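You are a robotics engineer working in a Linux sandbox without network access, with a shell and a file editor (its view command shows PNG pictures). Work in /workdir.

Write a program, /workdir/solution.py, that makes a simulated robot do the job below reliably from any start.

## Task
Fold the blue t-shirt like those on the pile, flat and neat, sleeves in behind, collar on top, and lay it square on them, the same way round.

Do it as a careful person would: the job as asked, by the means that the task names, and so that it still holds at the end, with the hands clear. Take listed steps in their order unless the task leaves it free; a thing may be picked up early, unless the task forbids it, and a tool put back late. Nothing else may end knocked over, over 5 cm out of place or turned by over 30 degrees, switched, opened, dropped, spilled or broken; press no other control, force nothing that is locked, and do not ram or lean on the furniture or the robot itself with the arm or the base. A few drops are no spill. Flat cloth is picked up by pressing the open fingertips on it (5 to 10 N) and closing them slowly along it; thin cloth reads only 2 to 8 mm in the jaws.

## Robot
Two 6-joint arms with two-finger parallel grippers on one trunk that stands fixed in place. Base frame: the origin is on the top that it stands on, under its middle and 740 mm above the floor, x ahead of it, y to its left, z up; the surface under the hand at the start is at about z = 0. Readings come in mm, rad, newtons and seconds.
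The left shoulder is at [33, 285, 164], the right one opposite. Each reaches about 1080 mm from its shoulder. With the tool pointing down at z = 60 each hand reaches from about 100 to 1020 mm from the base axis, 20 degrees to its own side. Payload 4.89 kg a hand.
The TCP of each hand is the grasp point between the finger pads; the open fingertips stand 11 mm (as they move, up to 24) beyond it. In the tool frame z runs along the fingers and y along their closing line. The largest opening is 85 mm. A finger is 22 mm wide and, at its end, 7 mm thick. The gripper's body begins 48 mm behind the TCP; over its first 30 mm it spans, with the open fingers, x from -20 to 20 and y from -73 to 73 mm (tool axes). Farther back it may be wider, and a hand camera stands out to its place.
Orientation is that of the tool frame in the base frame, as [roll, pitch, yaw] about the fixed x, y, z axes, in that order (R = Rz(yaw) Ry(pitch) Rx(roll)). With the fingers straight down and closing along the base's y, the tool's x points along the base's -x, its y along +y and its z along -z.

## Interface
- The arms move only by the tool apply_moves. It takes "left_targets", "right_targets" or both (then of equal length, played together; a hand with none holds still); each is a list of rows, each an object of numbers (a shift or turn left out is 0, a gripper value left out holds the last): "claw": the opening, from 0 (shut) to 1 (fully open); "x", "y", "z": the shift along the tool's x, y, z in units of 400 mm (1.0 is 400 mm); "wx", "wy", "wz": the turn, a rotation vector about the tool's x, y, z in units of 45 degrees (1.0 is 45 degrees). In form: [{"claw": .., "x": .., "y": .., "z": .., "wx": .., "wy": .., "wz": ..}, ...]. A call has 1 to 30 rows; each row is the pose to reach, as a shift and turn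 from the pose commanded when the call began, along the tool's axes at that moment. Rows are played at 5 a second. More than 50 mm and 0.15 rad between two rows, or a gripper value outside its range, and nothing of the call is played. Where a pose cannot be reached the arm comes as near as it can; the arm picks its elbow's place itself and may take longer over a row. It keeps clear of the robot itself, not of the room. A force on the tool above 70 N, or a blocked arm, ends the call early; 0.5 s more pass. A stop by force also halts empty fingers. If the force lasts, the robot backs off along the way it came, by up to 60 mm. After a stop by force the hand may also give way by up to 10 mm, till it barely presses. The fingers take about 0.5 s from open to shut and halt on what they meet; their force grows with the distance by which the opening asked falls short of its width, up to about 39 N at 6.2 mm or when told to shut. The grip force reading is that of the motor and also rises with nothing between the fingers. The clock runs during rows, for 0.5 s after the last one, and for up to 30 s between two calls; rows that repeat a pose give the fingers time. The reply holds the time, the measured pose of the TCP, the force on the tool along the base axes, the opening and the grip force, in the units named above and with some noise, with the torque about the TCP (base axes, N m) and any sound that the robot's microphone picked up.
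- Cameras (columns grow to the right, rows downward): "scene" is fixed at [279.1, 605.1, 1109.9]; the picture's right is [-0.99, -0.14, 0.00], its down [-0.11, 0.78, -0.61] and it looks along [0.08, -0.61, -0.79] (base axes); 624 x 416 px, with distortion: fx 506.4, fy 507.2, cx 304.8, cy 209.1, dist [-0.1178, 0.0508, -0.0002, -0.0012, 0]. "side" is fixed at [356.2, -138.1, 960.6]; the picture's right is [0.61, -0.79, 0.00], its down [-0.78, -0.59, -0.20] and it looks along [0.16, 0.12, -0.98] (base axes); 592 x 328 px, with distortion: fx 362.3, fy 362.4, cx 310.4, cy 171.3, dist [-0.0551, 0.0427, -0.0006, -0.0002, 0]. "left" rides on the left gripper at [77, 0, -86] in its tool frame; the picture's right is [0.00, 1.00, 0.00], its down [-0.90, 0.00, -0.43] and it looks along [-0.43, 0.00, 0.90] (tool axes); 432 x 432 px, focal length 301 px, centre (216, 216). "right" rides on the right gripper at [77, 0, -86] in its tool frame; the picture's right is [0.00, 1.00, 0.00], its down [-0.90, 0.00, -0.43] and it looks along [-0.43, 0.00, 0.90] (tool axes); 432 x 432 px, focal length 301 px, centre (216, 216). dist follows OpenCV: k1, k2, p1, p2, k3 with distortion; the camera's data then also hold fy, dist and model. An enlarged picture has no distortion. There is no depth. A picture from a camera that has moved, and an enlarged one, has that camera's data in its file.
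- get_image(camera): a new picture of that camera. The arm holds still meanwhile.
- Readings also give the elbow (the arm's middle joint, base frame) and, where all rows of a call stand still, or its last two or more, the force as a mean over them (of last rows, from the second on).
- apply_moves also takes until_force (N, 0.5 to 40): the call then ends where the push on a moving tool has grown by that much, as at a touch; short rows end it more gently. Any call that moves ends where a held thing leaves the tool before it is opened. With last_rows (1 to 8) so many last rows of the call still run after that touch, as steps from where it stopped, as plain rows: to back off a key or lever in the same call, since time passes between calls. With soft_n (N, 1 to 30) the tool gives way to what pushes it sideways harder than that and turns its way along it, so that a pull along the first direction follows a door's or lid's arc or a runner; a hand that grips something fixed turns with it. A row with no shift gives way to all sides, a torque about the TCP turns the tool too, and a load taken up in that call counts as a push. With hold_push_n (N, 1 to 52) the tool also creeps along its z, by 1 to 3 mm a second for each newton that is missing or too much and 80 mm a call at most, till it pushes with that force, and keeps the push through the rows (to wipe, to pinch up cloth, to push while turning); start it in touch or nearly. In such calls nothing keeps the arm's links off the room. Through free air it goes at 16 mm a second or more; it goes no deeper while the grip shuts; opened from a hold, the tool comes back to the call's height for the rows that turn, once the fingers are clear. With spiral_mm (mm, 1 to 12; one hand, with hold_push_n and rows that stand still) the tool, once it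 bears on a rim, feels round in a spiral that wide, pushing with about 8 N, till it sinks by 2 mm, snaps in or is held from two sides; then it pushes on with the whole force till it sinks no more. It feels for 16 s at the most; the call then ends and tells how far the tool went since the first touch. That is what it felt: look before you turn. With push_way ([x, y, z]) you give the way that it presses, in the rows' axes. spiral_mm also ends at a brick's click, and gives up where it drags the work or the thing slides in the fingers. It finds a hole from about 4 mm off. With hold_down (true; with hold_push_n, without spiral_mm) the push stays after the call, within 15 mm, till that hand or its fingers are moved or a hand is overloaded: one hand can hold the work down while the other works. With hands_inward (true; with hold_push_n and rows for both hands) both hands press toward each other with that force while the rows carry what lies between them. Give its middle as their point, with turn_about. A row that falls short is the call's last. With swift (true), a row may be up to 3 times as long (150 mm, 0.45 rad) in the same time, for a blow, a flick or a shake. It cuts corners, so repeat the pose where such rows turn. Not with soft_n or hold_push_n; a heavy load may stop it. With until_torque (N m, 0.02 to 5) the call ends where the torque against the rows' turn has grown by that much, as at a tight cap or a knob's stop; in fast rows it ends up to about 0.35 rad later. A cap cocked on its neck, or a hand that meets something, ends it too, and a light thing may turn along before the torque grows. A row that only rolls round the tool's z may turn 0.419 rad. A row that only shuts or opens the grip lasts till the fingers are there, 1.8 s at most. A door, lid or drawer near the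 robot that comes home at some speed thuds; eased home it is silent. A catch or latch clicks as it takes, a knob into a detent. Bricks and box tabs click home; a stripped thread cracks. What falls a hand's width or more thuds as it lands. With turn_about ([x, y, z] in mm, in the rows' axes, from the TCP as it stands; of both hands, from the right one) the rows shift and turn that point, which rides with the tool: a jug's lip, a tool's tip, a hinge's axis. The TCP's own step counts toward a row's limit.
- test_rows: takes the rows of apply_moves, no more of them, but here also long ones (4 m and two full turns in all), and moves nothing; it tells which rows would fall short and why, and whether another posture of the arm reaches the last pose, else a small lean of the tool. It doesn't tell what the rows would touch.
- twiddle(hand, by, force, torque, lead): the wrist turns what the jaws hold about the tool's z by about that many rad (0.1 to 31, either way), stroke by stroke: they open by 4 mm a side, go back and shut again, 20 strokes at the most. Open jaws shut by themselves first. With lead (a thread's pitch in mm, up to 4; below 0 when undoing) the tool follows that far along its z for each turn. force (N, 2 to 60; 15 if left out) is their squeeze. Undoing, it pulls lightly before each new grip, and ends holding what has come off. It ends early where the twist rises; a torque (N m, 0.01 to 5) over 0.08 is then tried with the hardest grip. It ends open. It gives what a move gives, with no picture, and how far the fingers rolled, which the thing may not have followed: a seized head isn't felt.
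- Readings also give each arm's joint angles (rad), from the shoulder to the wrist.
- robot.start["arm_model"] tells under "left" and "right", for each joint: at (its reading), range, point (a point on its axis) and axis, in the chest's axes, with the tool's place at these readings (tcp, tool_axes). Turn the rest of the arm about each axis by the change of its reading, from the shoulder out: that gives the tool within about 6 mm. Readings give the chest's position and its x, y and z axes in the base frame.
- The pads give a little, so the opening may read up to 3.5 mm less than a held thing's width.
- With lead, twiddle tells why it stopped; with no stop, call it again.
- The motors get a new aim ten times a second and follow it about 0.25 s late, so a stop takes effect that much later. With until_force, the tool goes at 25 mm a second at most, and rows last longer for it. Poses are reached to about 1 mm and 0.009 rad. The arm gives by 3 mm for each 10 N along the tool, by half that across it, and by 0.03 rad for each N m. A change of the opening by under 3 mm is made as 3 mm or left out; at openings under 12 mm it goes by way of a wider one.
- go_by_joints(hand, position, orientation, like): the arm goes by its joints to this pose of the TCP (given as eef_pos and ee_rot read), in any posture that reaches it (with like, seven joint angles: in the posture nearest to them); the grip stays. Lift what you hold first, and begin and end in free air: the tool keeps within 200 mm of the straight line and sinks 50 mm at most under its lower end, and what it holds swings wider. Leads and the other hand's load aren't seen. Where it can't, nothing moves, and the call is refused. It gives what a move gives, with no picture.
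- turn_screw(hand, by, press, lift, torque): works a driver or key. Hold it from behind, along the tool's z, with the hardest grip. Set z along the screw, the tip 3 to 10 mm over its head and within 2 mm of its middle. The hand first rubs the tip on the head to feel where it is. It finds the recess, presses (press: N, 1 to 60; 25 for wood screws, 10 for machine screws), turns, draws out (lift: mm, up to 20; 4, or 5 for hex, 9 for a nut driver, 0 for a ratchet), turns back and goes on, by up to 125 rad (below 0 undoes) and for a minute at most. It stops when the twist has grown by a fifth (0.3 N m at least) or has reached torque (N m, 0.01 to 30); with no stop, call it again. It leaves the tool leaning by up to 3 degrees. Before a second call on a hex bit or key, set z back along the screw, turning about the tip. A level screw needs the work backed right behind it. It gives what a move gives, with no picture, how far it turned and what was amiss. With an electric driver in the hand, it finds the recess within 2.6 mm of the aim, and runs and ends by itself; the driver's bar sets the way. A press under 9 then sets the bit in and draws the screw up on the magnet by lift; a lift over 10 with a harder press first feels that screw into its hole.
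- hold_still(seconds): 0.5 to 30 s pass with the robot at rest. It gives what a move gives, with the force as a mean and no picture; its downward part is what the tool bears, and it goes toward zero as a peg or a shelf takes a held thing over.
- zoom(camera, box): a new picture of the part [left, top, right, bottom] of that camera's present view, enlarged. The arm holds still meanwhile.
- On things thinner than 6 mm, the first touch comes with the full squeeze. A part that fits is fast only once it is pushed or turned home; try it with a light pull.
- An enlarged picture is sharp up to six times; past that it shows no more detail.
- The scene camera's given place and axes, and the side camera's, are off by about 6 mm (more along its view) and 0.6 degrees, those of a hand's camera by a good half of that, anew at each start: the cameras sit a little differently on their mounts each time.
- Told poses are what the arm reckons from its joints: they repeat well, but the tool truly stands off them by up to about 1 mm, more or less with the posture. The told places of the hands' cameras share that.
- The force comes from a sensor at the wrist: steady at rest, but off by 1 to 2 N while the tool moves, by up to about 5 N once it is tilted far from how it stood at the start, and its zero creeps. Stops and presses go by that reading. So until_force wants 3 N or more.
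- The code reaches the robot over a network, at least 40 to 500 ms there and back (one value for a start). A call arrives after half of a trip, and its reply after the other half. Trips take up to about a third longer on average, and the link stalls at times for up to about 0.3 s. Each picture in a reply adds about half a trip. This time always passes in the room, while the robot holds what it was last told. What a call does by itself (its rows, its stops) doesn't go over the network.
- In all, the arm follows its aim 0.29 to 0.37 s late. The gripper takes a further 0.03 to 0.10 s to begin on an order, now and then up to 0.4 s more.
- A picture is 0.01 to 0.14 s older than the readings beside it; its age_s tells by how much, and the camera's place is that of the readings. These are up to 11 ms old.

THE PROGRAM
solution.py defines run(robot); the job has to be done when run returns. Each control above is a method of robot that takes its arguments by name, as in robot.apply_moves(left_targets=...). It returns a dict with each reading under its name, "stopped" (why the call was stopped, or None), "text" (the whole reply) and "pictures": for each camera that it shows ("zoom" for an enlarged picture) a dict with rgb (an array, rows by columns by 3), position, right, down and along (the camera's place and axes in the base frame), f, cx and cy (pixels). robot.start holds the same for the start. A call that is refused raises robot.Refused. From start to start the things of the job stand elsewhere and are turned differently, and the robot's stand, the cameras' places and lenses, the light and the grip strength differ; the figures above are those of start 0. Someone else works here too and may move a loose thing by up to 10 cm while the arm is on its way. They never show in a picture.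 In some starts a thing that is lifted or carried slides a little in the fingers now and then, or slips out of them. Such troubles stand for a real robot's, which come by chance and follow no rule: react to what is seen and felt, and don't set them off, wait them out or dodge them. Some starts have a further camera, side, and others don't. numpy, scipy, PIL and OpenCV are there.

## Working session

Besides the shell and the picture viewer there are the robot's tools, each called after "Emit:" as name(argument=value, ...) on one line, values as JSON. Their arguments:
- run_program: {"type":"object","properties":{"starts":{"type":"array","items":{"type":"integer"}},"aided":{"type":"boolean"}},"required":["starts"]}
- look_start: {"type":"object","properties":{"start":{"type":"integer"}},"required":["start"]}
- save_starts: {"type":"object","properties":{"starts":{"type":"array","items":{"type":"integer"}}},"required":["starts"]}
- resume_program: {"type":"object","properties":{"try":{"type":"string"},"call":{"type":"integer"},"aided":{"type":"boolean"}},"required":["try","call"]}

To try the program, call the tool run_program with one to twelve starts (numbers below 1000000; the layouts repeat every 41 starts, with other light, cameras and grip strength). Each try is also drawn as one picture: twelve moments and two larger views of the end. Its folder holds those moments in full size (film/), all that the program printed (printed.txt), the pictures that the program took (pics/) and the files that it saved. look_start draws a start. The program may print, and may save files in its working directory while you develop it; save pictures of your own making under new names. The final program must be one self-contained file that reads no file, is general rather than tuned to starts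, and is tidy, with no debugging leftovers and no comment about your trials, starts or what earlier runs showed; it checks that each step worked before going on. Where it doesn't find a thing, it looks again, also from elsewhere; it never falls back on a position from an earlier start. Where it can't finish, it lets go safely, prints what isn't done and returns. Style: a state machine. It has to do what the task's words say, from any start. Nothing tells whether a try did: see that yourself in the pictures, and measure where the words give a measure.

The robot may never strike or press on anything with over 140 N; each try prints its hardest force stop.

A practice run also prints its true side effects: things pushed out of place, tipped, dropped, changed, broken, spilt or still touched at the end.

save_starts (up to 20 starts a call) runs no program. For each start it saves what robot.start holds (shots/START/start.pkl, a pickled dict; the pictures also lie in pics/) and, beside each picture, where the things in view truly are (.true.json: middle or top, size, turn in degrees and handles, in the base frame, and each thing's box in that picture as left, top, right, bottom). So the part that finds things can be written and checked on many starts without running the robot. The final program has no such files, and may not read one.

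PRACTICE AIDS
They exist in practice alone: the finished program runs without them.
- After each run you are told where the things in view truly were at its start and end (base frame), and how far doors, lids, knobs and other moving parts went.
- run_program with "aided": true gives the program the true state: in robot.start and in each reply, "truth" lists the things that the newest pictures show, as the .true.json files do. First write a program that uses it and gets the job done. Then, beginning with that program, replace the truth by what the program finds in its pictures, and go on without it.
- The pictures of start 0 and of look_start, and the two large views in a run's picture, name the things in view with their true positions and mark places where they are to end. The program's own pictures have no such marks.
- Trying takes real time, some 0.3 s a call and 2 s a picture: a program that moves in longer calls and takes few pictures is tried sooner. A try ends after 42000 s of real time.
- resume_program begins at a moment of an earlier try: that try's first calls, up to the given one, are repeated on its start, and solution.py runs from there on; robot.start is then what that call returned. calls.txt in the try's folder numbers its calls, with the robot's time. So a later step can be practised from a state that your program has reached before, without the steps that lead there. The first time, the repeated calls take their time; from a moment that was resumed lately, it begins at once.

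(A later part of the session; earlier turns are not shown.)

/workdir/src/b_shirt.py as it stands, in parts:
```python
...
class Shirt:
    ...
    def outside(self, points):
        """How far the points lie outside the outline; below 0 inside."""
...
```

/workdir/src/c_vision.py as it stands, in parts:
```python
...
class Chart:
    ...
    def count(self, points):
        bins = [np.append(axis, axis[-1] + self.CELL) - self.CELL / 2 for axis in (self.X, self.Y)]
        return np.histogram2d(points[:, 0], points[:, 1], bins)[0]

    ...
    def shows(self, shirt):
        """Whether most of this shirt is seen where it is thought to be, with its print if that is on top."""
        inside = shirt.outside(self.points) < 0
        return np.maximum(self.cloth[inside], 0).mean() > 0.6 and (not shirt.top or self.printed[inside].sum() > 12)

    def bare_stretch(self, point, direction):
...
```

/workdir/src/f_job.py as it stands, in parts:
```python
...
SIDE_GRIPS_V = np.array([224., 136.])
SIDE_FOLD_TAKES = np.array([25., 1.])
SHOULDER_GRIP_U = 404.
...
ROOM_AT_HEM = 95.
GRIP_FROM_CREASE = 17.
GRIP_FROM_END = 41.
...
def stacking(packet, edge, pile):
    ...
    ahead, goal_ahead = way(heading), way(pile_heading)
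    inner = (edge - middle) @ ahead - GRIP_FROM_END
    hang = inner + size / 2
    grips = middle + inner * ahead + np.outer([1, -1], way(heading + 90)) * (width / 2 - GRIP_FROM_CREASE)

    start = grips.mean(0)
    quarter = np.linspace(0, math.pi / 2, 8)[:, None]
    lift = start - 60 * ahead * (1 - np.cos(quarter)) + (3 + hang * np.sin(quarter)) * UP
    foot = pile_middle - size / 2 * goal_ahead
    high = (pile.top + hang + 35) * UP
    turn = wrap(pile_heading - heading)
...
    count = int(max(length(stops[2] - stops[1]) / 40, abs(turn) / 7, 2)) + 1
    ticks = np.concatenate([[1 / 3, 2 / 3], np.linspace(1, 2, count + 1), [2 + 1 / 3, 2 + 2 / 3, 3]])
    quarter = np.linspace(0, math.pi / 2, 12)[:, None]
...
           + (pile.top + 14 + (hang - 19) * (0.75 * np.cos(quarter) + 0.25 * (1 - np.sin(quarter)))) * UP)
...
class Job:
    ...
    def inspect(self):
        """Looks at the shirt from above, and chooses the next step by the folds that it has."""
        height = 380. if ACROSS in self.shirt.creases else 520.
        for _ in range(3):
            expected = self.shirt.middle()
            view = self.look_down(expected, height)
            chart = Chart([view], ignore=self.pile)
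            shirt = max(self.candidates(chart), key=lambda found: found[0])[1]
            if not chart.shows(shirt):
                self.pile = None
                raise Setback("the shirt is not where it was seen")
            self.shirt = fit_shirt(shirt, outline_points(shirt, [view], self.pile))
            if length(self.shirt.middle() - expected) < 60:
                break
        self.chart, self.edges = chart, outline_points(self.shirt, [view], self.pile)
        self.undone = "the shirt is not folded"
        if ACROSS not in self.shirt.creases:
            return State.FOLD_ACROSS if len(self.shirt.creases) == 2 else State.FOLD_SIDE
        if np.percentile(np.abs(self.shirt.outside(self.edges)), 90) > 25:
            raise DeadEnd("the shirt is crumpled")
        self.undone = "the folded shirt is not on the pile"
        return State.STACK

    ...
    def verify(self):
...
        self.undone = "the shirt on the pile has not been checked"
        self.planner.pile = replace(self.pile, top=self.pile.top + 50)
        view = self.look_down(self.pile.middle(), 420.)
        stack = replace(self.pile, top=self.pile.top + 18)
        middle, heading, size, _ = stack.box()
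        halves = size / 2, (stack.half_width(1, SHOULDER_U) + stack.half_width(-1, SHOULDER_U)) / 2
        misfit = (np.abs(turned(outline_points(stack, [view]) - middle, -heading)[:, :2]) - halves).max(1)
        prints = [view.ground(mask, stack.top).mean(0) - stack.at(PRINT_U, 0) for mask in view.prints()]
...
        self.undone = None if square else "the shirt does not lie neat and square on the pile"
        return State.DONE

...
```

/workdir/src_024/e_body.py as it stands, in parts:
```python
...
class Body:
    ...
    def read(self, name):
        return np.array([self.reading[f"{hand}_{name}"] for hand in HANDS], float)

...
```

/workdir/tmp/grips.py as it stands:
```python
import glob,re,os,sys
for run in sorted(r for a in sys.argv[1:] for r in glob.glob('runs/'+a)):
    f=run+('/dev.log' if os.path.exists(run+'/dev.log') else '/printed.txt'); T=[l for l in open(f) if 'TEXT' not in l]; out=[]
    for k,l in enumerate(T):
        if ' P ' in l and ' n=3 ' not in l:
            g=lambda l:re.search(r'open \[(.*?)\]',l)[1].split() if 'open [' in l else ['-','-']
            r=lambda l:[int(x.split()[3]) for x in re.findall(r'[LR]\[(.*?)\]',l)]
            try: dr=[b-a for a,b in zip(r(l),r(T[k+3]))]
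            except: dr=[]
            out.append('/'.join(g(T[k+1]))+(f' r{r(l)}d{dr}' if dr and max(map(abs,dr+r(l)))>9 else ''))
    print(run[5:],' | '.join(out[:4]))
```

```bash
cd /workdir && python3 - <<'E'
def sub(f,a,b):
    s=open(f).read(); assert s.count(a)>=1,(f,a); open(f,'w').write(s.replace(a,b))
J='src/f_job.py'; V='src/c_vision.py'
sub(J,"np.array([25., 1.])","np.array([22., -3.])"); sub(J,"GRIP_FROM_CREASE = 17.","GRIP_FROM_CREASE = 15.5")
sub(J,"foot = pile_middle - size / 2 * goal_ahead","foot = pile_middle - (size / 2 - 3) * goal_ahead")
sub(J,"top=self.pile.top + 18)","top=self.pile.top + 28)")
sub(J,"if np.percentile(np.abs(self.shirt.outside(self.edges)), 90) > 25:","if np.percentile(np.abs(self.shirt.outside(self.edges)), 90) > 6 and not chart.shows_print(self.shirt):")
sub(V,"""(not shirt.top or self.printed[inside].sum() > 12)
""","""(not shirt.top or self.shows_print(shirt))

    def shows_print(self, shirt):
        return self.printed[shirt.outside(self.points) < 0].sum() > 12
""")
E
export OMP_NUM_THREADS=1; (python3 tmp/mock2.py $(seq 0 2 40) > tmp/mA.txt 2>&1 &  python3 tmp/mock2.py $(seq 1 2 39) > tmp/mB.txt 2>&1; wait); cat tmp/mA.txt tmp/mB.txt | grep -c "^The shirt lies"; cat tmp/mA.txt tmp/mB.txt | sed -e 's/\[[-0-9. ]*\] \[[-0-9. ]*\] top.*\]//' | grep -v "^The shirt lies" | awk '/^ /{split($7,c,"+"); if(c[1]>140||$9<6){p=1;print};next} /^[0-9]/{if(p)print;p=0;next} {print}'; ./build.sh dev src/y_variant.py
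```

```text
41
     2 option 0 pull 24 cost 287+12 m 7 r0 [10. -2.] 17s
28 calls 80 rows 475 worst (-12, 'Lwall:fore', 1)  30s
     3 option 0 pull 0 cost 356+0 m 7 r0 [-16.   9.] 9s
7 calls 89 rows 477 worst (-13, 'Rwall:fore', 1)  27s
     0 option 2 pull 35 cost 145+112 m 5 r0 [ 3. -0.] 30s
     3 option 0 pull 0 cost 267+0 m 8 r0 [-14.  -3.] 9s
19 calls 81 rows 465 worst (-29, 'Rwall:fore', 1)  66s
     3 option 0 pull 0 cost 438+0 m 7 r0 [-13.   6.] 8s
25 calls 82 rows 474 worst (-18, 'Rwall:fore', 1)  39s
     3 option 0 pull 0 cost 160+0 m 9 r0 [-0.  0.] 10s
27 calls 81 rows 448 worst (9, 'pair:cam-cam', 80)  22s
     3 option 0 pull 0 cost 180+0 m 8 r0 [-0.  0.] 7s
37 calls 81 rows 460 worst (6, 'pair:w3-w2', 75)  16s
1340 solution.py
```

Emit:
run_program(starts=[290,295,299,300,301,303,304,307,308,313,315,41])

```text
start 290: the program ran to its end; ended at 216 s after 97 calls; force stops 0; side effects: none; picture: runs/025_start290/film.png
truly, at the start (base frame, mm): blue t-shirt middle [374.0, 54.0, 2.0], its own corners (two of the hem, then the upper outer ends) [[584.0, -139.0, 2.0], [258.0, -207.0, 2.0], [103.0, 115.0, 3.0], [598.0, 218.0, 3.0]], the middle of its top edge [333.0, 252.0, 2.0], 100% lying open; folded blue t-shirt middle [400.0, -419.0, 52.0], turned -120.0 degrees; folded blue t-shirt middle [405.0, -414.0, 31.0], turned -119.0 degrees; folded blue t-shirt middle [397.0, -417.0, 10.0], turned -122.0 degrees
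truly, at the end (base frame, mm): blue t-shirt middle [392.0, -413.0, 76.0], its own corners (two of the hem, then the upper outer ends) [[485.0, -428.0, 77.0], [449.0, -470.0, 72.0], [360.0, -473.0, 71.0], [394.0, -455.0, 86.0]], the middle of its top edge [480.0, -468.0, 64.0], 27% lying open; folded blue t-shirt middle [401.0, -420.0, 52.0], turned -120.0 degrees; folded blue t-shirt middle [406.0, -414.0, 31.0], turned -119.0 degrees; folded blue t-shirt middle [398.0, -417.0, 10.0], turned -122.0 degrees
The shirt lies folded on the pile.

start 295: the program ran to its end; ended at 217 s after 100 calls; force stops 0; side effects: none; picture: runs/025_start295/film.png
truly, at the start (base frame, mm): blue t-shirt middle [420.0, 51.0, 2.0], its own corners (two of the hem, then the upper outer ends) [[554.0, -201.0, 2.0], [224.0, -156.0, 2.0], [185.0, 199.0, 3.0], [685.0, 131.0, 3.0]], the middle of its top edge [447.0, 252.0, 2.0], 100% lying open; folded blue t-shirt middle [353.0, -406.0, 52.0], turned -108.0 degrees; folded blue t-shirt middle [358.0, -406.0, 31.0], turned -107.0 degrees; folded blue t-shirt middle [351.0, -408.0, 10.0], turned -109.0 degrees
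truly, at the end (base frame, mm): blue t-shirt middle [341.0, -407.0, 75.0], its own corners (two of the hem, then the upper outer ends) [[441.0, -396.0, 75.0], [410.0, -458.0, 77.0], [346.0, -452.0, 78.0], [348.0, -451.0, 86.0]], the middle of its top edge [450.0, -435.0, 64.0], 29% lying open; folded blue t-shirt middle [356.0, -407.0, 52.0], turned -108.0 degrees; folded blue t-shirt middle [361.0, -407.0, 31.0], turned -107.0 degrees; folded blue t-shirt middle [353.0, -409.0, 10.0], turned -109.0 degrees
The shirt lies folded on the pile.

start 299: the program ran to its end; ended at 193 s after 100 calls; force stops 0; side effects: none; picture: runs/025_start299/film.png
truly, at the start (base frame, mm): blue t-shirt middle [378.0, 16.0, 2.0], its own corners (two of the hem, then the upper outer ends) [[551.0, -210.0, 2.0], [219.0, -221.0, 2.0], [122.0, 123.0, 3.0], [626.0, 139.0, 3.0]], the middle of its top edge [371.0, 219.0, 2.0], 100% lying open; folded blue t-shirt middle [345.0, -403.0, 52.0], turned -77.0 degrees; folded blue t-shirt middle [350.0, -393.0, 31.0], turned -76.0 degrees; folded blue t-shirt middle [347.0, -399.0, 10.0], turned -78.0 degrees
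truly, at the end (base frame, mm): blue t-shirt middle [322.0, -398.0, 82.0], its own corners (two of the hem, then the upper outer ends) [[402.0, -356.0, 71.0], [319.0, -451.0, 64.0], [326.0, -413.0, 66.0], [357.0, -440.0, 84.0]], the middle of its top edge [443.0, -383.0, 65.0], 27% lying open; folded blue t-shirt middle [345.0, -403.0, 52.0], turned -77.0 degrees; folded blue t-shirt middle [350.0, -393.0, 31.0], turned -76.0 degrees; folded blue t-shirt middle [347.0, -399.0, 10.0], turned -78.0 degrees
The shirt lies folded on the pile.

start 300: the program ran to its end; ended at 186 s after 100 calls; force stops 0; side effects: none; picture: runs/025_start300/film.png
truly, at the start (base frame, mm): blue t-shirt middle [378.0, 52.0, 2.0], its own corners (two of the hem, then the upper outer ends) [[574.0, -156.0, 2.0], [243.0, -199.0, 2.0], [113.0, 133.0, 3.0], [613.0, 199.0, 3.0]], the middle of its top edge [352.0, 253.0, 2.0], 100% lying open; folded blue t-shirt middle [332.0, -403.0, 52.0], turned -78.0 degrees; folded blue t-shirt middle [338.0, -393.0, 31.0], turned -77.0 degrees; folded blue t-shirt middle [334.0, -399.0, 10.0], turned -80.0 degrees
truly, at the end (base frame, mm): blue t-shirt middle [319.0, -408.0, 75.0], its own corners (two of the hem, then the upper outer ends) [[402.0, -351.0, 78.0], [411.0, -416.0, 72.0], [341.0, -467.0, 72.0], [355.0, -442.0, 82.0]], the middle of its top edge [430.0, -376.0, 64.0], 29% lying open; folded blue t-shirt middle [333.0, -403.0, 52.0], turned -78.0 degrees; folded blue t-shirt middle [338.0, -393.0, 31.0], turned -77.0 degrees
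The shirt lies folded on the pile.

start 301: the program ran to its end; ended at 195 s after 98 calls; force stops 0; side effects: none; picture: runs/025_start301/film.png
truly, at the start (base frame, mm): blue t-shirt middle [392.0, 46.0, 2.0], its own corners (two of the hem, then the upper outer ends) [[520.0, -209.0, 2.0], [191.0, -156.0, 2.0], [161.0, 199.0, 3.0], [659.0, 119.0, 3.0]], the middle of its top edge [424.0, 246.0, 2.0], 100% lying open; folded blue t-shirt middle [357.0, -447.0, 52.0], turned -107.0 degrees; folded blue t-shirt middle [362.0, -447.0, 31.0], turned -106.0 degrees; folded blue t-shirt middle [355.0, -449.0, 10.0], turned -109.0 degrees
truly, at the end (base frame, mm): blue t-shirt middle [348.0, -446.0, 75.0], its own corners (two of the hem, then the upper outer ends) [[446.0, -437.0, 78.0], [424.0, -489.0, 76.0], [362.0, -492.0, 71.0], [357.0, -495.0, 83.0]], the middle of its top edge [456.0, -472.0, 64.0], 28% lying open; folded blue t-shirt middle [357.0, -447.0, 52.0], turned -107.0 degrees; folded blue t-shirt middle [362.0, -447.0, 31.0], turned -106.0 degrees; folded blue t-shirt middle [355.0, -449.0, 10.0], turned -109.0 degrees
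The shirt lies folded on the pile.

start 303: the program ran to its end; ended at 191 s after 100 calls; force stops 0; side effects: none; picture: runs/025_start303/film.png
truly, at the start (base frame, mm): blue t-shirt middle [369.0, 39.0, 2.0], its own corners (two of the hem, then the upper outer ends) [[523.0, -201.0, 2.0], [191.0, -183.0, 2.0], [124.0, 167.0, 3.0], [628.0, 140.0, 3.0]], the middle of its top edge [380.0, 242.0, 2.0], 100% lying open; folded blue t-shirt middle [371.0, -436.0, 52.0], turned -76.0 degrees; folded blue t-shirt middle [377.0, -426.0, 31.0], turned -75.0 degrees; folded blue t-shirt middle [373.0, -432.0, 10.0], turned -78.0 degrees
truly, at the end (base frame, mm): blue t-shirt middle [347.0, -414.0, 72.0], its own corners (two of the hem, then the upper outer ends) [[347.0, -280.0, 6.0], [341.0, -336.0, 5.0], [340.0, -520.0, 70.0], [354.0, -448.0, 63.0]], the middle of its top edge [466.0, -420.0, 64.0], 29% lying open; folded blue t-shirt middle [372.0, -436.0, 52.0], turned -76.0 degrees; folded blue t-shirt middle [377.0, -426.0, 31.0], turned -75.0 degrees; folded blue t-shirt middle [373.0, -432.0, 10.0], turned -78.0 degrees
Not done: the shirt does not lie neat and square on the pile.

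start 304: the program ran to its end; ended at 190 s after 99 calls; force stops 0; side effects: none; picture: runs/025_start304/film.png
truly, at the start (base frame, mm): blue t-shirt middle [394.0, 16.0, 2.0], its own corners (two of the hem, then the upper outer ends) [[603.0, -178.0, 2.0], [277.0, -244.0, 2.0], [124.0, 78.0, 3.0], [618.0, 179.0, 3.0]], the middle of its top edge [353.0, 215.0, 2.0], 100% lying open; folded blue t-shirt middle [403.0, -443.0, 52.0], turned -107.0 degrees; folded blue t-shirt middle [409.0, -443.0, 31.0], turned -106.0 degrees; folded blue t-shirt middle [401.0, -445.0, 10.0], turned -108.0 degrees
truly, at the end (base frame, mm): blue t-shirt middle [397.0, -441.0, 75.0], its own corners (two of the hem, then the upper outer ends) [[485.0, -427.0, 74.0], [464.0, -493.0, 77.0], [404.0, -460.0, 68.0], [412.0, -495.0, 82.0]], the middle of its top edge [496.0, -474.0, 64.0], 28% lying open; folded blue t-shirt middle [406.0, -443.0, 52.0], turned -107.0 degrees; folded blue t-shirt middle [411.0, -444.0, 31.0], turned -106.0 degrees; folded blue t-shirt middle [404.0, -446.0, 10.0], turned -108.0 degrees
The shirt lies folded on the pile.

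start 307: the program ran to its end; ended at 187 s after 100 calls; force stops 0; side effects: none; picture: runs/025_start307/film.png
truly, at the start (base frame, mm): blue t-shirt middle [417.0, 29.0, 2.0], its own corners (two of the hem, then the upper outer ends) [[593.0, -195.0, 2.0], [260.0, -210.0, 2.0], [160.0, 133.0, 3.0], [664.0, 155.0, 3.0]], the middle of its top edge [408.0, 232.0, 2.0], 100% lying open; folded blue t-shirt middle [388.0, -408.0, 52.0], turned -74.0 degrees; folded blue t-shirt middle [393.0, -400.0, 31.0], turned -73.0 degrees; folded blue t-shirt middle [389.0, -406.0, 10.0], turned -76.0 degrees
truly, at the end (base frame, mm): blue t-shirt middle [383.0, -414.0, 75.0], its own corners (two of the hem, then the upper outer ends) [[454.0, -355.0, 70.0], [470.0, -411.0, 71.0], [410.0, -415.0, 68.0], [427.0, -451.0, 76.0]], the middle of its top edge [488.0, -380.0, 64.0], 28% lying open; folded blue t-shirt middle [394.0, -409.0, 52.0], turned -71.0 degrees; folded blue t-shirt middle [398.0, -404.0, 31.0], turned -70.0 degrees; folded blue t-shirt middle [395.0, -409.0, 10.0], turned -73.0 degrees
The shirt lies folded on the pile.

start 308: the program ran to its end; ended at 177 s after 98 calls; force stops 0; side effects: none; picture: runs/025_start308/film.png
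truly, at the start (base frame, mm): blue t-shirt middle [352.0, 39.0, 2.0], its own corners (two of the hem, then the upper outer ends) [[558.0, -158.0, 2.0], [230.0, -219.0, 2.0], [83.0, 106.0, 3.0], [579.0, 198.0, 3.0]], the middle of its top edge [315.0, 238.0, 2.0], 100% lying open; folded blue t-shirt middle [401.0, -435.0, 52.0], turned -63.0 degrees; folded blue t-shirt middle [403.0, -433.0, 31.0], turned -62.0 degrees; folded blue t-shirt middle [401.0, -441.0, 10.0], turned -65.0 degrees
truly, at the end (base frame, mm): blue t-shirt middle [391.0, -439.0, 75.0], its own corners (two of the hem, then the upper outer ends) [[459.0, -358.0, 75.0], [482.0, -422.0, 75.0], [414.0, -488.0, 72.0], [425.0, -462.0, 81.0]], the middle of its top edge [483.0, -389.0, 64.0], 27% lying open; folded blue t-shirt middle [401.0, -435.0, 52.0], turned -63.0 degrees; folded blue t-shirt middle [403.0, -433.0, 31.0], turned -62.0 degrees; folded blue t-shirt middle [401.0, -441.0, 10.0], turned -65.0 degrees
The shirt lies folded on the pile.

start 313: the program ran to its end; ended at 211 s after 100 calls; force stops 0; side effects: none; picture: runs/025_start313/film.png
truly, at the start (base frame, mm): blue t-shirt middle [432.0, 1.0, 2.0], its own corners (two of the hem, then the upper outer ends) [[578.0, -244.0, 2.0], [246.0, -216.0, 2.0], [190.0, 137.0, 3.0], [693.0, 94.0, 3.0]], the middle of its top edge [449.0, 203.0, 2.0], 100% lying open; folded blue t-shirt middle [397.0, -437.0, 52.0], turned -67.0 degrees; folded blue t-shirt middle [400.0, -435.0, 31.0], turned -66.0 degrees; folded blue t-shirt middle [397.0, -441.0, 10.0], turned -68.0 degrees
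truly, at the end (base frame, mm): blue t-shirt middle [388.0, -441.0, 75.0], its own corners (two of the hem, then the upper outer ends) [[460.0, -370.0, 77.0], [473.0, -437.0, 73.0], [410.0, -441.0, 67.0], [437.0, -474.0, 78.0]], the middle of its top edge [485.0, -394.0, 64.0], 28% lying open; folded blue t-shirt middle [401.0, -436.0, 52.0], turned -67.0 degrees; folded blue t-shirt middle [403.0, -434.0, 31.0], turned -66.0 degrees; folded blue t-shirt middle [401.0, -439.0, 10.0], turned -68.0 degrees
The shirt lies folded on the pile.

start 315: the program ran to its end; ended at 217 s after 97 calls; force stops 0; side effects: none; picture: runs/025_start315/film.png
truly, at the start (base frame, mm): blue t-shirt middle [296.0, 70.0, 2.0], its own corners (two of the hem, then the upper outer ends) [[581.0, 83.0, 2.0], [399.0, -196.0, 2.0], [62.0, -78.0, 3.0], [338.0, 344.0, 3.0]], the middle of its top edge [126.0, 181.0, 2.0], 100% lying open; folded blue t-shirt middle [538.0, -312.0, 52.0], turned -21.0 degrees; folded blue t-shirt middle [539.0, -308.0, 31.0], turned -19.0 degrees; folded blue t-shirt middle [542.0, -314.0, 10.0], turned -22.0 degrees
truly, at the end (base frame, mm): blue t-shirt middle [537.0, -325.0, 75.0], its own corners (two of the hem, then the upper outer ends) [[530.0, -223.0, 77.0], [597.0, -251.0, 78.0], [607.0, -336.0, 72.0], [578.0, -311.0, 83.0]], the middle of its top edge [576.0, -224.0, 64.0], 28% lying open; folded blue t-shirt middle [539.0, -311.0, 52.0], turned -21.0 degrees; folded blue t-shirt middle [539.0, -308.0, 31.0], turned -19.0 degrees; folded blue t-shirt middle [542.0, -314.0, 10.0], turned -22.0 degrees
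The shirt lies folded on the pile.

start 41: the program ran to its end; ended at 230 s after 118 calls; force stops 0; side effects: none; picture: runs/025_start41/film.png
truly, at the start (base frame, mm): blue t-shirt middle [446.0, 24.0, 2.0], its own corners (two of the hem, then the upper outer ends) [[603.0, -214.0, 2.0], [270.0, -200.0, 2.0], [199.0, 149.0, 3.0], [703.0, 128.0, 3.0]], the middle of its top edge [455.0, 227.0, 2.0], 100% lying open; folded blue t-shirt middle [324.0, -409.0, 52.0], turned -92.0 degrees; folded blue t-shirt middle [330.0, -404.0, 31.0], turned -90.0 degrees; folded blue t-shirt middle [324.0, -412.0, 10.0], turned -93.0 degrees
truly, at the end (base frame, mm): blue t-shirt middle [313.0, -404.0, 76.0], its own corners (two of the hem, then the upper outer ends) [[400.0, -375.0, 79.0], [393.0, -433.0, 72.0], [321.0, -454.0, 71.0], [324.0, -357.0, 73.0]], the middle of its top edge [424.0, -405.0, 64.0], 28% lying open; folded blue t-shirt middle [325.0, -409.0, 52.0], turned -92.0 degrees; folded blue t-shirt middle [331.0, -404.0, 31.0], turned -91.0 degrees; folded blue t-shirt middle [325.0, -412.0, 10.0], turned -93.0 degrees
FOLD_SIDE: a move was stopped: slipped
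The shirt lies folded on the pile.
```

```bash
cd /workdir && ls && export OMP_NUM_THREADS=1 && python3 tmp/grips.py '025_*' && python3 tmp/checks.py '025_*'
```

```text
build.sh
exp
lib_dev.py
pics
runs
shots
show.sh
solution.py
src
src_022
src_023
src_024
start0
tmp
tools_montage.py
025_start290 2./4.5 | 2.8/3.6 | 3.6/4.5 | 6.7/7.3
025_start295 2.9/4.8 | 3.8/4.8 | 3.5/3.5 | 6.1/6.1
025_start299 4./4.7 | 3.7/4.7 | 2.8/5.9 | 6.5/7.1
025_start300 3.6/4.8 | 4./4. | 3.6/6.4 | 6.4/6.4 r[0, -1]d[-8, 11]
025_start301 2.3/4.6 | 2.7/4.9 | 6.1/4.6 | 6.5/7.2
025_start303 2.4/4.4 | 4./3.2 | 3.6/4. r[-10, -1]d[2, 7] | 6./8.
025_start304 3.6/4.4 | 4./4. | 3.6/4.4 | 6./6.8
025_start307 3.9/4.7 | 3.6/4.7 | 2.3/6. | 7.5/6.5
025_start308 2.7/4.6 | 4.2/4.6 | 3.4/4.9 | 7.2/6.5
025_start313 3.6/4.7 | 4./3.6 | 4.3/6.1 | 5./6.8
025_start315 4./4.8 | 3.6/4. | 2.1/6.5 r[10, -3]d[-3, -2] | 6.5/6.5
025_start41 2.9/4.8 | 4.4/4. | 4./4. | 6.4/2.9
025 290 | print 104 m90 2.8 || pile 226x189 over 8 size 221x196 mid -3,4 print 17
025 295 | print 96 m90 2.0 || pile 226x190 over 8 size 230x197 mid -1,-4 print 11
025 299 | print 102 m90 2.2 || pile 226x189 over 13 size 235x192 mid -9,0 print 20
025 300 | print 108 m90 2.2 || pile 225x187 over 8 size 231x198 mid -3,-3 print 10
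025 301 | print 102 m90 2.3 || pile 226x190 over 2 size 229x190 mid -1,-1 print 13
025 303 | print 100 m90 3.1 || pile 228x189 over 63 size 223x256 mid -3,30 print 24
025 304 | print 104 m90 3.2 || pile 226x190 over 5 size 223x199 mid -0,-1 print 21
025 307 | print 103 m90 2.5 || pile 226x188 over 11 size 226x197 mid 4,-6 print 21
025 308 | print 105 m90 2.4 || pile 225x188 over 5 size 221x197 mid -3,-0 print 12
025 313 | print 106 m90 3.4 || pile 226x187 over 7 size 223x196 mid -2,2 print 14
025 315 | print 96 m90 2.2 || pile 226x189 over 8 size 225x199 mid -4,-3 print 9
025 41 | print 100 m90 1.9 || pile 227x190 over 6 size 225x197 mid -1,2 print 15
```

```bash
cd /workdir && wc -l src/*.py && cat src/f_job.py
```

```text
  130 src/a_geometry.py
   91 src/b_shirt.py
  224 src/c_vision.py
  223 src/d_planning.py
  114 src/e_body.py
  448 src/f_job.py
   20 src/y_variant.py
   90 src/z_hooks.py
 1340 total

# ---------------------------------------------------------------- the ways of the cloth

HOVER = 70.
FOLD_LEAN = 38.
SWEEP_LEAN = 8.
SWEEP = 60.
SIDE_GRIPS_U = np.array([326., 22.])
SIDE_GRIPS_V = np.array([224., 136.])
SIDE_FOLD_TAKES = np.array([22., -3.])
SHOULDER_GRIP_U = 404.
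CROSS_FOLD_TAKES = 29.
ROOM_AT_HEM = 95.
GRIP_FROM_CREASE = 15.5
GRIP_FROM_END = 41.
CAUTIONS = (3., 11., 19.)
OVERSHOOT = 25.


@dataclass
class Handling:
    """A wished-for way of both hands: two stances that come to the cloth, those that hold it, three that leave it.

    Past the held stance of index crest, the cloth would rather fall forward than back. burden is
    what speaks against this way, besides the cost of its plan.
    """
    tracks: np.ndarray
    give: np.ndarray
    pinch_opening: float
    pinch_drop: float
    release_opening: float
    release_rows: int
    crest: int
    burden: float = 0.
    sway: np.ndarray = 0.
    load: float = None

    def openings(self):
        return np.repeat([self.pinch_opening, 0., self.release_opening], [2, len(self.tracks) - 5, 3])

    def plan(self, planner, caution=CAUTIONS[0]):
        """A hand that lays the cloth down with another roll than it took it with would crease it."""
        return planner.handling(self.tracks, self.give, self.sway, (2, 1, -6, -5, -4, -3),
                                opening=self.openings(), load=self.load, caution=caution)


def poses_at(points, heading, pitch=0.):
    points, heading, pitch = np.broadcast_arrays(points, np.asarray(heading)[..., None], np.asarray(pitch)[..., None])
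    return np.concatenate([points, 0 * pitch[..., :1], pitch[..., :1], heading[..., :1]], -1)


def with_approach(held, opening, drop, let_go, drawn_off):
    """Puts the stances that come to the cloth before a held path, and those that leave the cloth after it."""
    down = open_jaws(held[0], np.ones(2), opening, drop)
    return np.concatenate([[raised(down, HOVER), down], held, [let_go, drawn_off, raised(drawn_off, HOVER)]])


def fold_over(grips, ends, heading, pile, pull, pinch_roll):
    """Takes the cloth at the grips and lays it over to the ends; heading points to the edge that is taken.

    The whole shirt is first drawn that way by pull. As the jaws open they come upright, and the
    outer fingers sweep the curled edge out flat, stopping short of the pile. pinch_roll is the
    leeway of the hands' roll as they pinch.
    """
    opening = 34.
    span = length(ends - grips)[:, None]
    pulling, turning = math.ceil(pull / 15), int(span.max() / 25) + 8
    angles = np.append(np.zeros(pulling), np.linspace(0, math.pi, turning))[:, None, None]
    pulled = np.minimum(15. * np.arange(len(angles)), pull)[:, None, None]
    starts = grips + pulled * way(heading) + np.minimum(3 + pulled, 10) * UP
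    points = starts + (ends + pulled * way(heading) - starts) * (1 - np.cos(angles)) / 2 + 0.375 * span * np.sin(angles) * UP
    held = poses_at(points, heading, -FOLD_LEAN * angles[..., 0] / math.pi)
    let_go = spread(poses_at(points[-1] + 4 * UP + 6 * way(heading), heading, -SWEEP_LEAN), [-1, -1], opening)
    sweep = SWEEP
    while sweep > 0 and pile.outside(let_go[:, :3] - sweep * way(heading)).min() < opening / 2 + 45:
        sweep -= 5
    tracks = with_approach(held, opening, 0., let_go, let_go - np.append(sweep * way(heading), [0, 0, 0]))
    give = np.tile([0., 0., 0., 9., 6., 4.], (len(tracks), 2, 1))
    give[:3, :, 4] = 0
    give[1:3, :, 3] = pinch_roll
    give[-3:-1, :, 4] = 2
    give[-1, :, :3] = 15
    return Handling(tracks, give, opening, 0., opening, 5, pulling + turning // 2, 0.5 * pull)


def side_fold(shirt, side, pile, deeper=0., pull=0.):
    """Folds one side in, by its cuff and its hem, to the pile's width."""
    grip_v = SIDE_GRIPS_V - deeper
    grips = shirt.at(SIDE_GRIPS_U, side * grip_v)
    ends = shirt.at(SIDE_GRIPS_U, side * (pile.box()[3] - grip_v + SIDE_FOLD_TAKES))
    ends += np.outer([14. + 6 * len(shirt.creases), 12.], UP)
    return fold_over(grips, ends, shirt.heading + 90 * side, pile, pull, 2.)


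def cross_folds(shirt, pile, deeper):
    """Ways to fold the shoulders onto the hem, to the pile's length, with ever more room made at the hem."""
    grip_u = SHOULDER_GRIP_U - deeper
    end_u = 2 * (COLLAR_U - pile.box()[2]) - grip_u - CROSS_FOLD_TAKES
    half = np.mean([shirt.half_width(side, grip_u) for side in (1, -1)]) - GRIP_FROM_CREASE
    grips, ends = (np.array([shirt.at(u, (shirt.half_width(1, u) - shirt.half_width(-1, u)) / 2 + side * half)
                             for side in (1, -1)]) for u in (grip_u, end_u))
    room = pile.outside(np.array([shirt.at(0, v) for v in (-half, 0, half)])).min()
    pull = np.clip(ROOM_AT_HEM - room, 0, ROOM_AT_HEM)
    pulls = [pull if pull > 10 else 0.] + [more for more in (60., 120.) if more > pull + 20]
    return [fold_over(grips, ends + 22 * UP, heading_of(grips[0] - ends[0]), pile, pull, 5.) for pull in pulls]


def stacking(packet, edge, pile):
    """Takes the folded shirt by its collar end, hangs it over the pile and lays it down, folded end first."""
    pinch_opening, drop, release_opening = 46., 6., 60.
    middle, heading, size, width = packet.box()
    pile_middle, pile_heading, _, _ = pile.box()
    ahead, goal_ahead = way(heading), way(pile_heading)
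    inner = (edge - middle) @ ahead - GRIP_FROM_END
    hang = inner + size / 2
    grips = middle + inner * ahead + np.outer([1, -1], way(heading + 90)) * (width / 2 - GRIP_FROM_CREASE)

    start = grips.mean(0)
    quarter = np.linspace(0, math.pi / 2, 8)[:, None]
    lift = start - 60 * ahead * (1 - np.cos(quarter)) + (3 + hang * np.sin(quarter)) * UP
    foot = pile_middle - (size / 2 - 3) * goal_ahead
    high = (pile.top + hang + 35) * UP
    turn = wrap(pile_heading - heading)
    stops = np.array([lift[-1], lift[-1] * (1, 1, 0) + high, pile_middle + high, foot - OVERSHOOT * goal_ahead + high])
    count = int(max(length(stops[2] - stops[1]) / 40, abs(turn) / 7, 2)) + 1
    ticks = np.concatenate([[1 / 3, 2 / 3], np.linspace(1, 2, count + 1), [2 + 1 / 3, 2 + 2 / 3, 3]])
    quarter = np.linspace(0, math.pi / 2, 12)[:, None]
    lay = (foot + goal_ahead * ((hang + OVERSHOOT) * (0.25 * (1 - np.cos(quarter)) + 0.75 * np.sin(quarter)) - OVERSHOOT)
           + (pile.top + 14 + (hang - 19) * (0.75 * np.cos(quarter) + 0.25 * (1 - np.sin(quarter)))) * UP)

    centres = np.vstack([lift, sample(stops, ticks), lay])
    turns = turn * np.concatenate([np.zeros(len(lift)), np.clip(ticks - 1, 0, 1), np.ones(len(lay))])
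    pitches = np.full(len(centres), jaw_lean(0, drop))
    pitches[-len(lay):] = np.linspace(pitches[0], 0, len(lay))
    points = centres[:, None] + turned(grips - start, turns[:, None])
    held = poses_at(points, (heading + turns)[:, None], pitches[:, None])
    let_go = spread(held[-1], [1, 1], release_opening)
    tracks = with_approach(held, pinch_opening, drop, let_go, raised(let_go, 25.))

    give = np.tile([0., 0., 0., 9., 14., 4.], (len(tracks), 2, 1))
    give[:3, :, 4] = 0
    give[1:3, :, 3] = 5
    give[-6:-2, :, 4] = 4
    sway = np.zeros((len(tracks), 4))
    sway[2 + len(lift):-3 - len(lay)] = 50, 50, 8, 15
    sway[-4 - len(lay):-5] = 5, 5, 0, 1
    return Handling(tracks, give, pinch_opening, drop, release_opening, 3, len(held) - len(lay), sway=sway, load=hang)


# ---------------------------------------------------------------- the job

class State(Enum):
    SURVEY = auto()
    CALIBRATE = auto()
    MEASURE_PILE = auto()
    INSPECT = auto()
    FOLD_SIDE = auto()
    FOLD_ACROSS = auto()
    STACK = auto()
    VERIFY = auto()
    RECOVER = auto()
    DONE = auto()


class Job:
    LOOKOUTS = [((400., 250.), (400., -250.)), ((300., 420.), (260., -160.)), ((300., 120.), (300., -520.))]
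    MOST_SETBACKS = 6
    MOST_HANDLINGS = 10
    ALL_LAYERS = 3.7
    DEEPER_PER_MISS = 8.
    SWING_TIME = 2.5

    def __init__(self, robot):
        self.body = Body(robot)
        self.planner = Planner(robot.start)
        self.fixed_cameras = [name for name in robot.start["pictures"] if name not in HANDS]
        self.planner.wall = find_wall([View(robot.start["pictures"][hand]) for hand in HANDS])
        self.shirt = self.pile = self.edges = self.chart = self.doubted = None
        self.setbacks = self.handlings = self.misses = 0
        self.next_look = State.INSPECT
        self.undone = "the shirt and the pile have not been found"

    def run(self, state=State.SURVEY):
        steps = {State.SURVEY: self.survey, State.CALIBRATE: self.calibrate, State.MEASURE_PILE: self.measure_pile,
                 State.INSPECT: self.inspect, State.FOLD_SIDE: self.fold_side, State.FOLD_ACROSS: self.fold_across,
                 State.STACK: self.stack, State.VERIFY: self.verify, State.RECOVER: self.recover}
        while state is not State.DONE:
            try:
                state = steps[state]()
            except Setback as setback:
                print(f"{state.name}: {setback}")
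                self.setbacks = max(self.setbacks, self.MOST_SETBACKS * isinstance(setback, DeadEnd)) + 1
                state = State.RECOVER if self.setbacks <= self.MOST_SETBACKS + 1 else State.DONE
        print(f"Not done: {self.undone}." if self.undone else "The shirt lies folded on the pile.")

    # states

    def survey(self):
        """Finds the pile and the shirt roughly, from more places if need be."""
        views = []
        for spots in self.LOOKOUTS:
            wished = np.array([[(*spot, 420., CAMERA_TILT, 0., 90.) for spot in spots]])
            self.travel(self.planner.bend(wished, np.array([60., 60., 30., 8., 8., 30.])).path[0])
            views += [self.body.look(camera) for camera in (*HANDS, *self.fixed_cameras)]
            chart = Chart(views, 55.)
            pile = chart.search(shirt_folded(*PACKET, top=60.))[1]
            if chart.shows(pile):
                chart = Chart(views, ignore=pile)
                shirt = max(self.candidates(chart), key=lambda found: found[0])[1]
                if chart.shows(shirt):
                    self.shirt, self.pile = shirt, pile
                    return State.MEASURE_PILE if self.body.mounts or self.handlings or self.setbacks > 1 else State.CALIBRATE
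        raise Setback("the shirt or the pile is not in sight")

    def calibrate(self):
        """Learns how the hands' cameras sit, from two views of the flat shirt with each."""
        views = []
        for k, arm in enumerate(self.planner.arms):
            point = self.shirt.middle() + 80 * way(heading_of(arm.base - self.shirt.middle()))
            headings = VIEW_HEADINGS
            for height in (480., 330.):
                stance, _ = self.planner.viewpoint(point, height, self.body.stance(), [k], headings, 50.)
                views.append((k, self.look_from(stance, k)))
                headings = [heading for heading in VIEW_HEADINGS if abs(wrap(heading - stance[k, 5])) > 70]
        mounts = fit_mounts(self.shirt, views)
        if mounts is None:
            raise Setback("the views of the shirt disagree")
        self.body.mounts = dict(zip(HANDS, mounts))
        return State.MEASURE_PILE

    def measure_pile(self):
        """Takes the pile's height from two views, then its outline."""
        middle = self.pile.middle()
        stance, k = self.planner.viewpoint(middle, 400., self.body.stance())
        aside = stance.copy()
        aside[k, :3] += 110 * min((way(stance[k, 5] + turn) for turn in (0, 180)), key=lambda v: length(middle + v - (400, 0, 0)))
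        aside = self.planner.bend(aside[None], np.array([30., 30., 15., 2., 2., 2.])).path[0]
        views = [self.look_from(goal, k) for goal in (aside, stance)]
        top = print_height(views, self.pile.at(PRINT_U, 0) + self.pile.top * UP)
        if top is None or not 10 < top < 200:
            self.pile = None
            raise Setback("the pile is not where it was seen")
        self.pile = replace(self.pile, top=top)
        self.locate_pile(views[-1])
        return State.INSPECT

    def inspect(self):
        """Looks at the shirt from above, and chooses the next step by the folds that it has."""
        height = 380. if ACROSS in self.shirt.creases else 520.
        for _ in range(3):
            expected = self.shirt.middle()
            view = self.look_down(expected, height)
            chart = Chart([view], ignore=self.pile)
            shirt = max(self.candidates(chart), key=lambda found: found[0])[1]
            if not chart.shows(shirt):
                self.pile = None
                raise Setback("the shirt is not where it was seen")
            self.shirt = fit_shirt(shirt, outline_points(shirt, [view], self.pile))
            if length(self.shirt.middle() - expected) < 60:
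                break
        self.chart, self.edges = chart, outline_points(self.shirt, [view], self.pile)
        self.undone = "the shirt is not folded"
        if ACROSS not in self.shirt.creases:
            return State.FOLD_ACROSS if len(self.shirt.creases) == 2 else State.FOLD_SIDE
        if np.percentile(np.abs(self.shirt.outside(self.edges)), 90) > 6 and not chart.shows_print(self.shirt):
            raise DeadEnd("the shirt is crumpled")
        self.undone = "the folded shirt is not on the pile"
        return State.STACK

    def fold_side(self):
        """Folds one side and its sleeve in. The first such fold may draw the shirt to where the second is easier."""
        sides = sorted({1, -1} - set(self.shirt.creases), key=lambda side: -length(self.shirt.at(200, 100 * side)))
        first, handlings = len(sides) == 2, []
        for pull, side in itertools.product((0., 35., 70., 105.) if first else (0.,), sides):
            drawn = replace(self.shirt, origin=self.shirt.at(0, side * pull))
            if pull and self.pile.outside(drawn.at(*OUTLINE.T)).min() < 15:
                continue
            handlings.append(side_fold(self.shirt, side, self.pile, self.deeper() + self.turned_in(side), pull))
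            if first:
                handlings[-1].burden += side_fold(drawn, -side, self.pile).plan(self.planner).cost + 5 * sides.index(side)
        self.handle(handlings)
        return State.INSPECT

    def fold_across(self):
        """Folds the shoulders over onto the hem, which brings the collar on top."""
        handling = self.handle(cross_folds(self.shirt, self.pile, self.deeper()))
        if handling:
            laid = handling.tracks[-4, :, :3].mean(0) * (1, 1, 0)
            self.shirt = replace(shirt_folded(*PACKET), heading=self.shirt.heading + 180,
                                 origin=laid + (SHOULDER_U - 10) * way(self.shirt.heading))
        return State.INSPECT

    def stack(self):
        """Looks at the pile once more, and lays the folded shirt on it."""
        self.locate_pile(self.look_down(self.pile.middle(), 400.))
        u, v = self.shirt.local(self.edges)
        grip_v = self.shirt.box()[3] / 2 - GRIP_FROM_CREASE
        ends = [u[(np.abs(v - side * grip_v) < 15) & (np.abs(u - SHOULDER_U) < 45)] for side in (1, -1)]
        edge = np.mean([np.percentile(end, 80) if len(end) else COLLAR_U - 10 for end in ends])
        handling = stacking(self.shirt, self.shirt.at(edge - self.deeper(), 0), self.pile)
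        self.handle([handling], self.ALL_LAYERS if self.misses < 2 else Body.EMPTY_BELOW, State.VERIFY)
        return self.next_look

    def verify(self):
        """Checks that nothing reaches beyond the pile's edges, and that the print lies where the pile's did."""
        self.undone = "the shirt on the pile has not been checked"
        self.planner.pile = replace(self.pile, top=self.pile.top + 50)
        view = self.look_down(self.pile.middle(), 420.)
        stack = replace(self.pile, top=self.pile.top + 28)
        middle, heading, size, _ = stack.box()
        halves = size / 2, (stack.half_width(1, SHOULDER_U) + stack.half_width(-1, SHOULDER_U)) / 2
        misfit = (np.abs(turned(outline_points(stack, [view]) - middle, -heading)[:, :2]) - halves).max(1)
        prints = [view.ground(mask, stack.top).mean(0) - stack.at(PRINT_U, 0) for mask in view.prints()]
        square = len(misfit) > 100 and np.percentile(misfit, 99) < 22 and any(length(off[:2]) < 30 for off in prints)
        self.undone = None if square else "the shirt does not lie neat and square on the pile"
        return State.DONE

    def recover(self):
        """Lets go, backs off upward, and starts again from what is seen."""
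        stance = self.body.stance()
        self.body.play(np.array([stance] * 3), 50.)
        self.body.play(np.array([raised(stance, max(150 - stance[:, 2].min(), 0))]), 50.)
        if self.setbacks > self.MOST_SETBACKS:
            return State.DONE
        return State.SURVEY if self.pile is None or self.planner.pile is None else self.next_look

    # looking

    def candidates(self, chart):
        """The best match of each stage of folding; once the shirt is known, about the way round that it lay."""
        if self.shirt is None:
            return [chart.search(shirt_folded())]
        found = []
        for stage in STAGES:
            heading = self.shirt.heading + 180 * ((ACROSS in stage) != (ACROSS in self.shirt.creases))
            found.append(chart.search(shirt_folded(*stage), heading + np.arange(-36, 37, 3)))
        return found

    def locate_pile(self, view):
        chart = Chart([view], self.pile.edge_height(), ignore=self.shirt)
        pile = chart.search(shirt_folded(*PACKET, top=self.pile.top), self.pile.heading + np.arange(-45, 46, 3))[1]
        if not chart.shows(pile):
            self.pile = None
            raise Setback("the pile is not where it was seen")
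        self.pile = self.planner.pile = fit_shirt(pile, outline_points(pile, [view], within=25.))

    def look_from(self, stance, k):
        self.travel(stance)
        self.body.wait(0.5)
        return self.body.look(HANDS[k])

    def look_down(self, point, height):
        return self.look_from(*self.planner.viewpoint(point, height, self.body.stance()))

    def turned_in(self, side):
        """How far the cuff and the hem of this side lie inside the flat outline, if they clearly do."""
        probes = self.shirt.at(SIDE_GRIPS_U, side * (SIDE_GRIPS_V + 15))
        bare = np.array([self.chart.bare_stretch(probe, way(self.shirt.heading - 90 * side)) for probe in probes])
        return np.where(bare > 0, bare + 15, 0.)

    def shirt_has_moved(self):
        """Compares what the hands see from close by with the last inspection, unless that has settled such a doubt."""
        if self.doubted is not None and length(self.doubted.middle() - self.shirt.middle()) < 8:
            return False
        chart = Chart([self.body.look(hand).past_fingers() for hand in HANDS], ignore=self.pile)
        moved = chart.differs_from(self.chart, self.body.stance()) > 1500
        self.doubted = self.shirt if moved else None
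        return moved

    # moving

    def travel(self, goal, opening=FULL_OPENING):
        self.body.play(self.planner.route(self.body.stance(), goal, opening)[1:], opening, step=48.)

    def deeper(self):
        """How much farther in from its edge the cloth is taken, after pinches that missed."""
        return self.DEEPER_PER_MISS * min(self.misses, 3)

    def easiest(self, handlings, caution):
        """The handling that comes easiest to the arms, and its plan; None if they can do none."""
        best, least = None, math.inf
        for handling in sorted(handlings, key=lambda handling: handling.burden):
            if handling.burden < least:
                plan = handling.plan(self.planner, caution)
                if plan.margin > -10 and plan.cost + handling.burden < least:
                    best, least = (handling, plan), plan.cost + handling.burden
        return best

    def approach(self, handlings):
        """Chooses a handling and goes to its first stance; plans more cautiously if the robot objects."""
        chosen = None
        for caution in CAUTIONS:
            found = self.easiest(handlings, caution)
            if found is None:
                break
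            handling, plan = chosen = found
            self.travel(plan.path[0], handling.pinch_opening)
            if self.body.reaches(plan.path[1:], handling.openings()[1:]):
                break
        if chosen is None:
            raise DeadEnd("the arms cannot reach")
        return chosen

    def handle(self, handlings, least_grip=Body.EMPTY_BELOW, next_look=State.INSPECT):
        """Pinches the cloth, moves it and lets go. Returns the handling used, or None if the shirt had moved."""
        self.handlings += 1
        if self.handlings > self.MOST_HANDLINGS:
            raise DeadEnd("the cloth does not follow")
        handling, plan = self.approach(handlings)
        if self.shirt_has_moved():
            return None
        self.doubted = None
        held, leave = plan.path[2:-3], plan.path[-3:]
        self.body.pinch(held[0], plan.senses, handling.pinch_opening, handling.pinch_drop)
        try:
            if self.body.read("opening").min() < least_grip:
                raise Setback("a hand has caught too little cloth")
            self.carry(held, handling)
        except Setback:
            self.misses += 1
            self.body.play(held[self.body.nearest(held)::-1], 0.)
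            self.body.release(raised(plan.path[1], 6.), handling.pinch_opening, handling.release_rows)
            raise
        self.misses, self.next_look = 0, next_look
        self.body.release(leave[0], handling.release_opening, handling.release_rows)
        self.body.play(leave[1:2], handling.release_opening, step=14.)
        self.body.play(leave[2:], handling.release_opening)
        return handling

    def carry(self, held, handling):
        """Follows the held path. Cloth that slips from a hand past the crest is still laid down ahead."""
        stops = [1, 3] + [handling.crest] * bool(handling.load) + [len(held) - 2, len(held)]
        try:
            for first, end in zip(stops, stops[1:]):
                if first == handling.crest:
                    self.body.wait(self.SWING_TIME)
                if not self.body.holding().all():
                    raise Setback("the cloth has slipped from a hand")
                self.body.play(held[first:end], 0.)
        except Setback:
            reached = self.body.nearest(held)
            if reached < handling.crest or self.body.holding().all():
                raise
            self.body.play(held[reached:], 0.)


def run(robot):
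    Job(robot).run()
```

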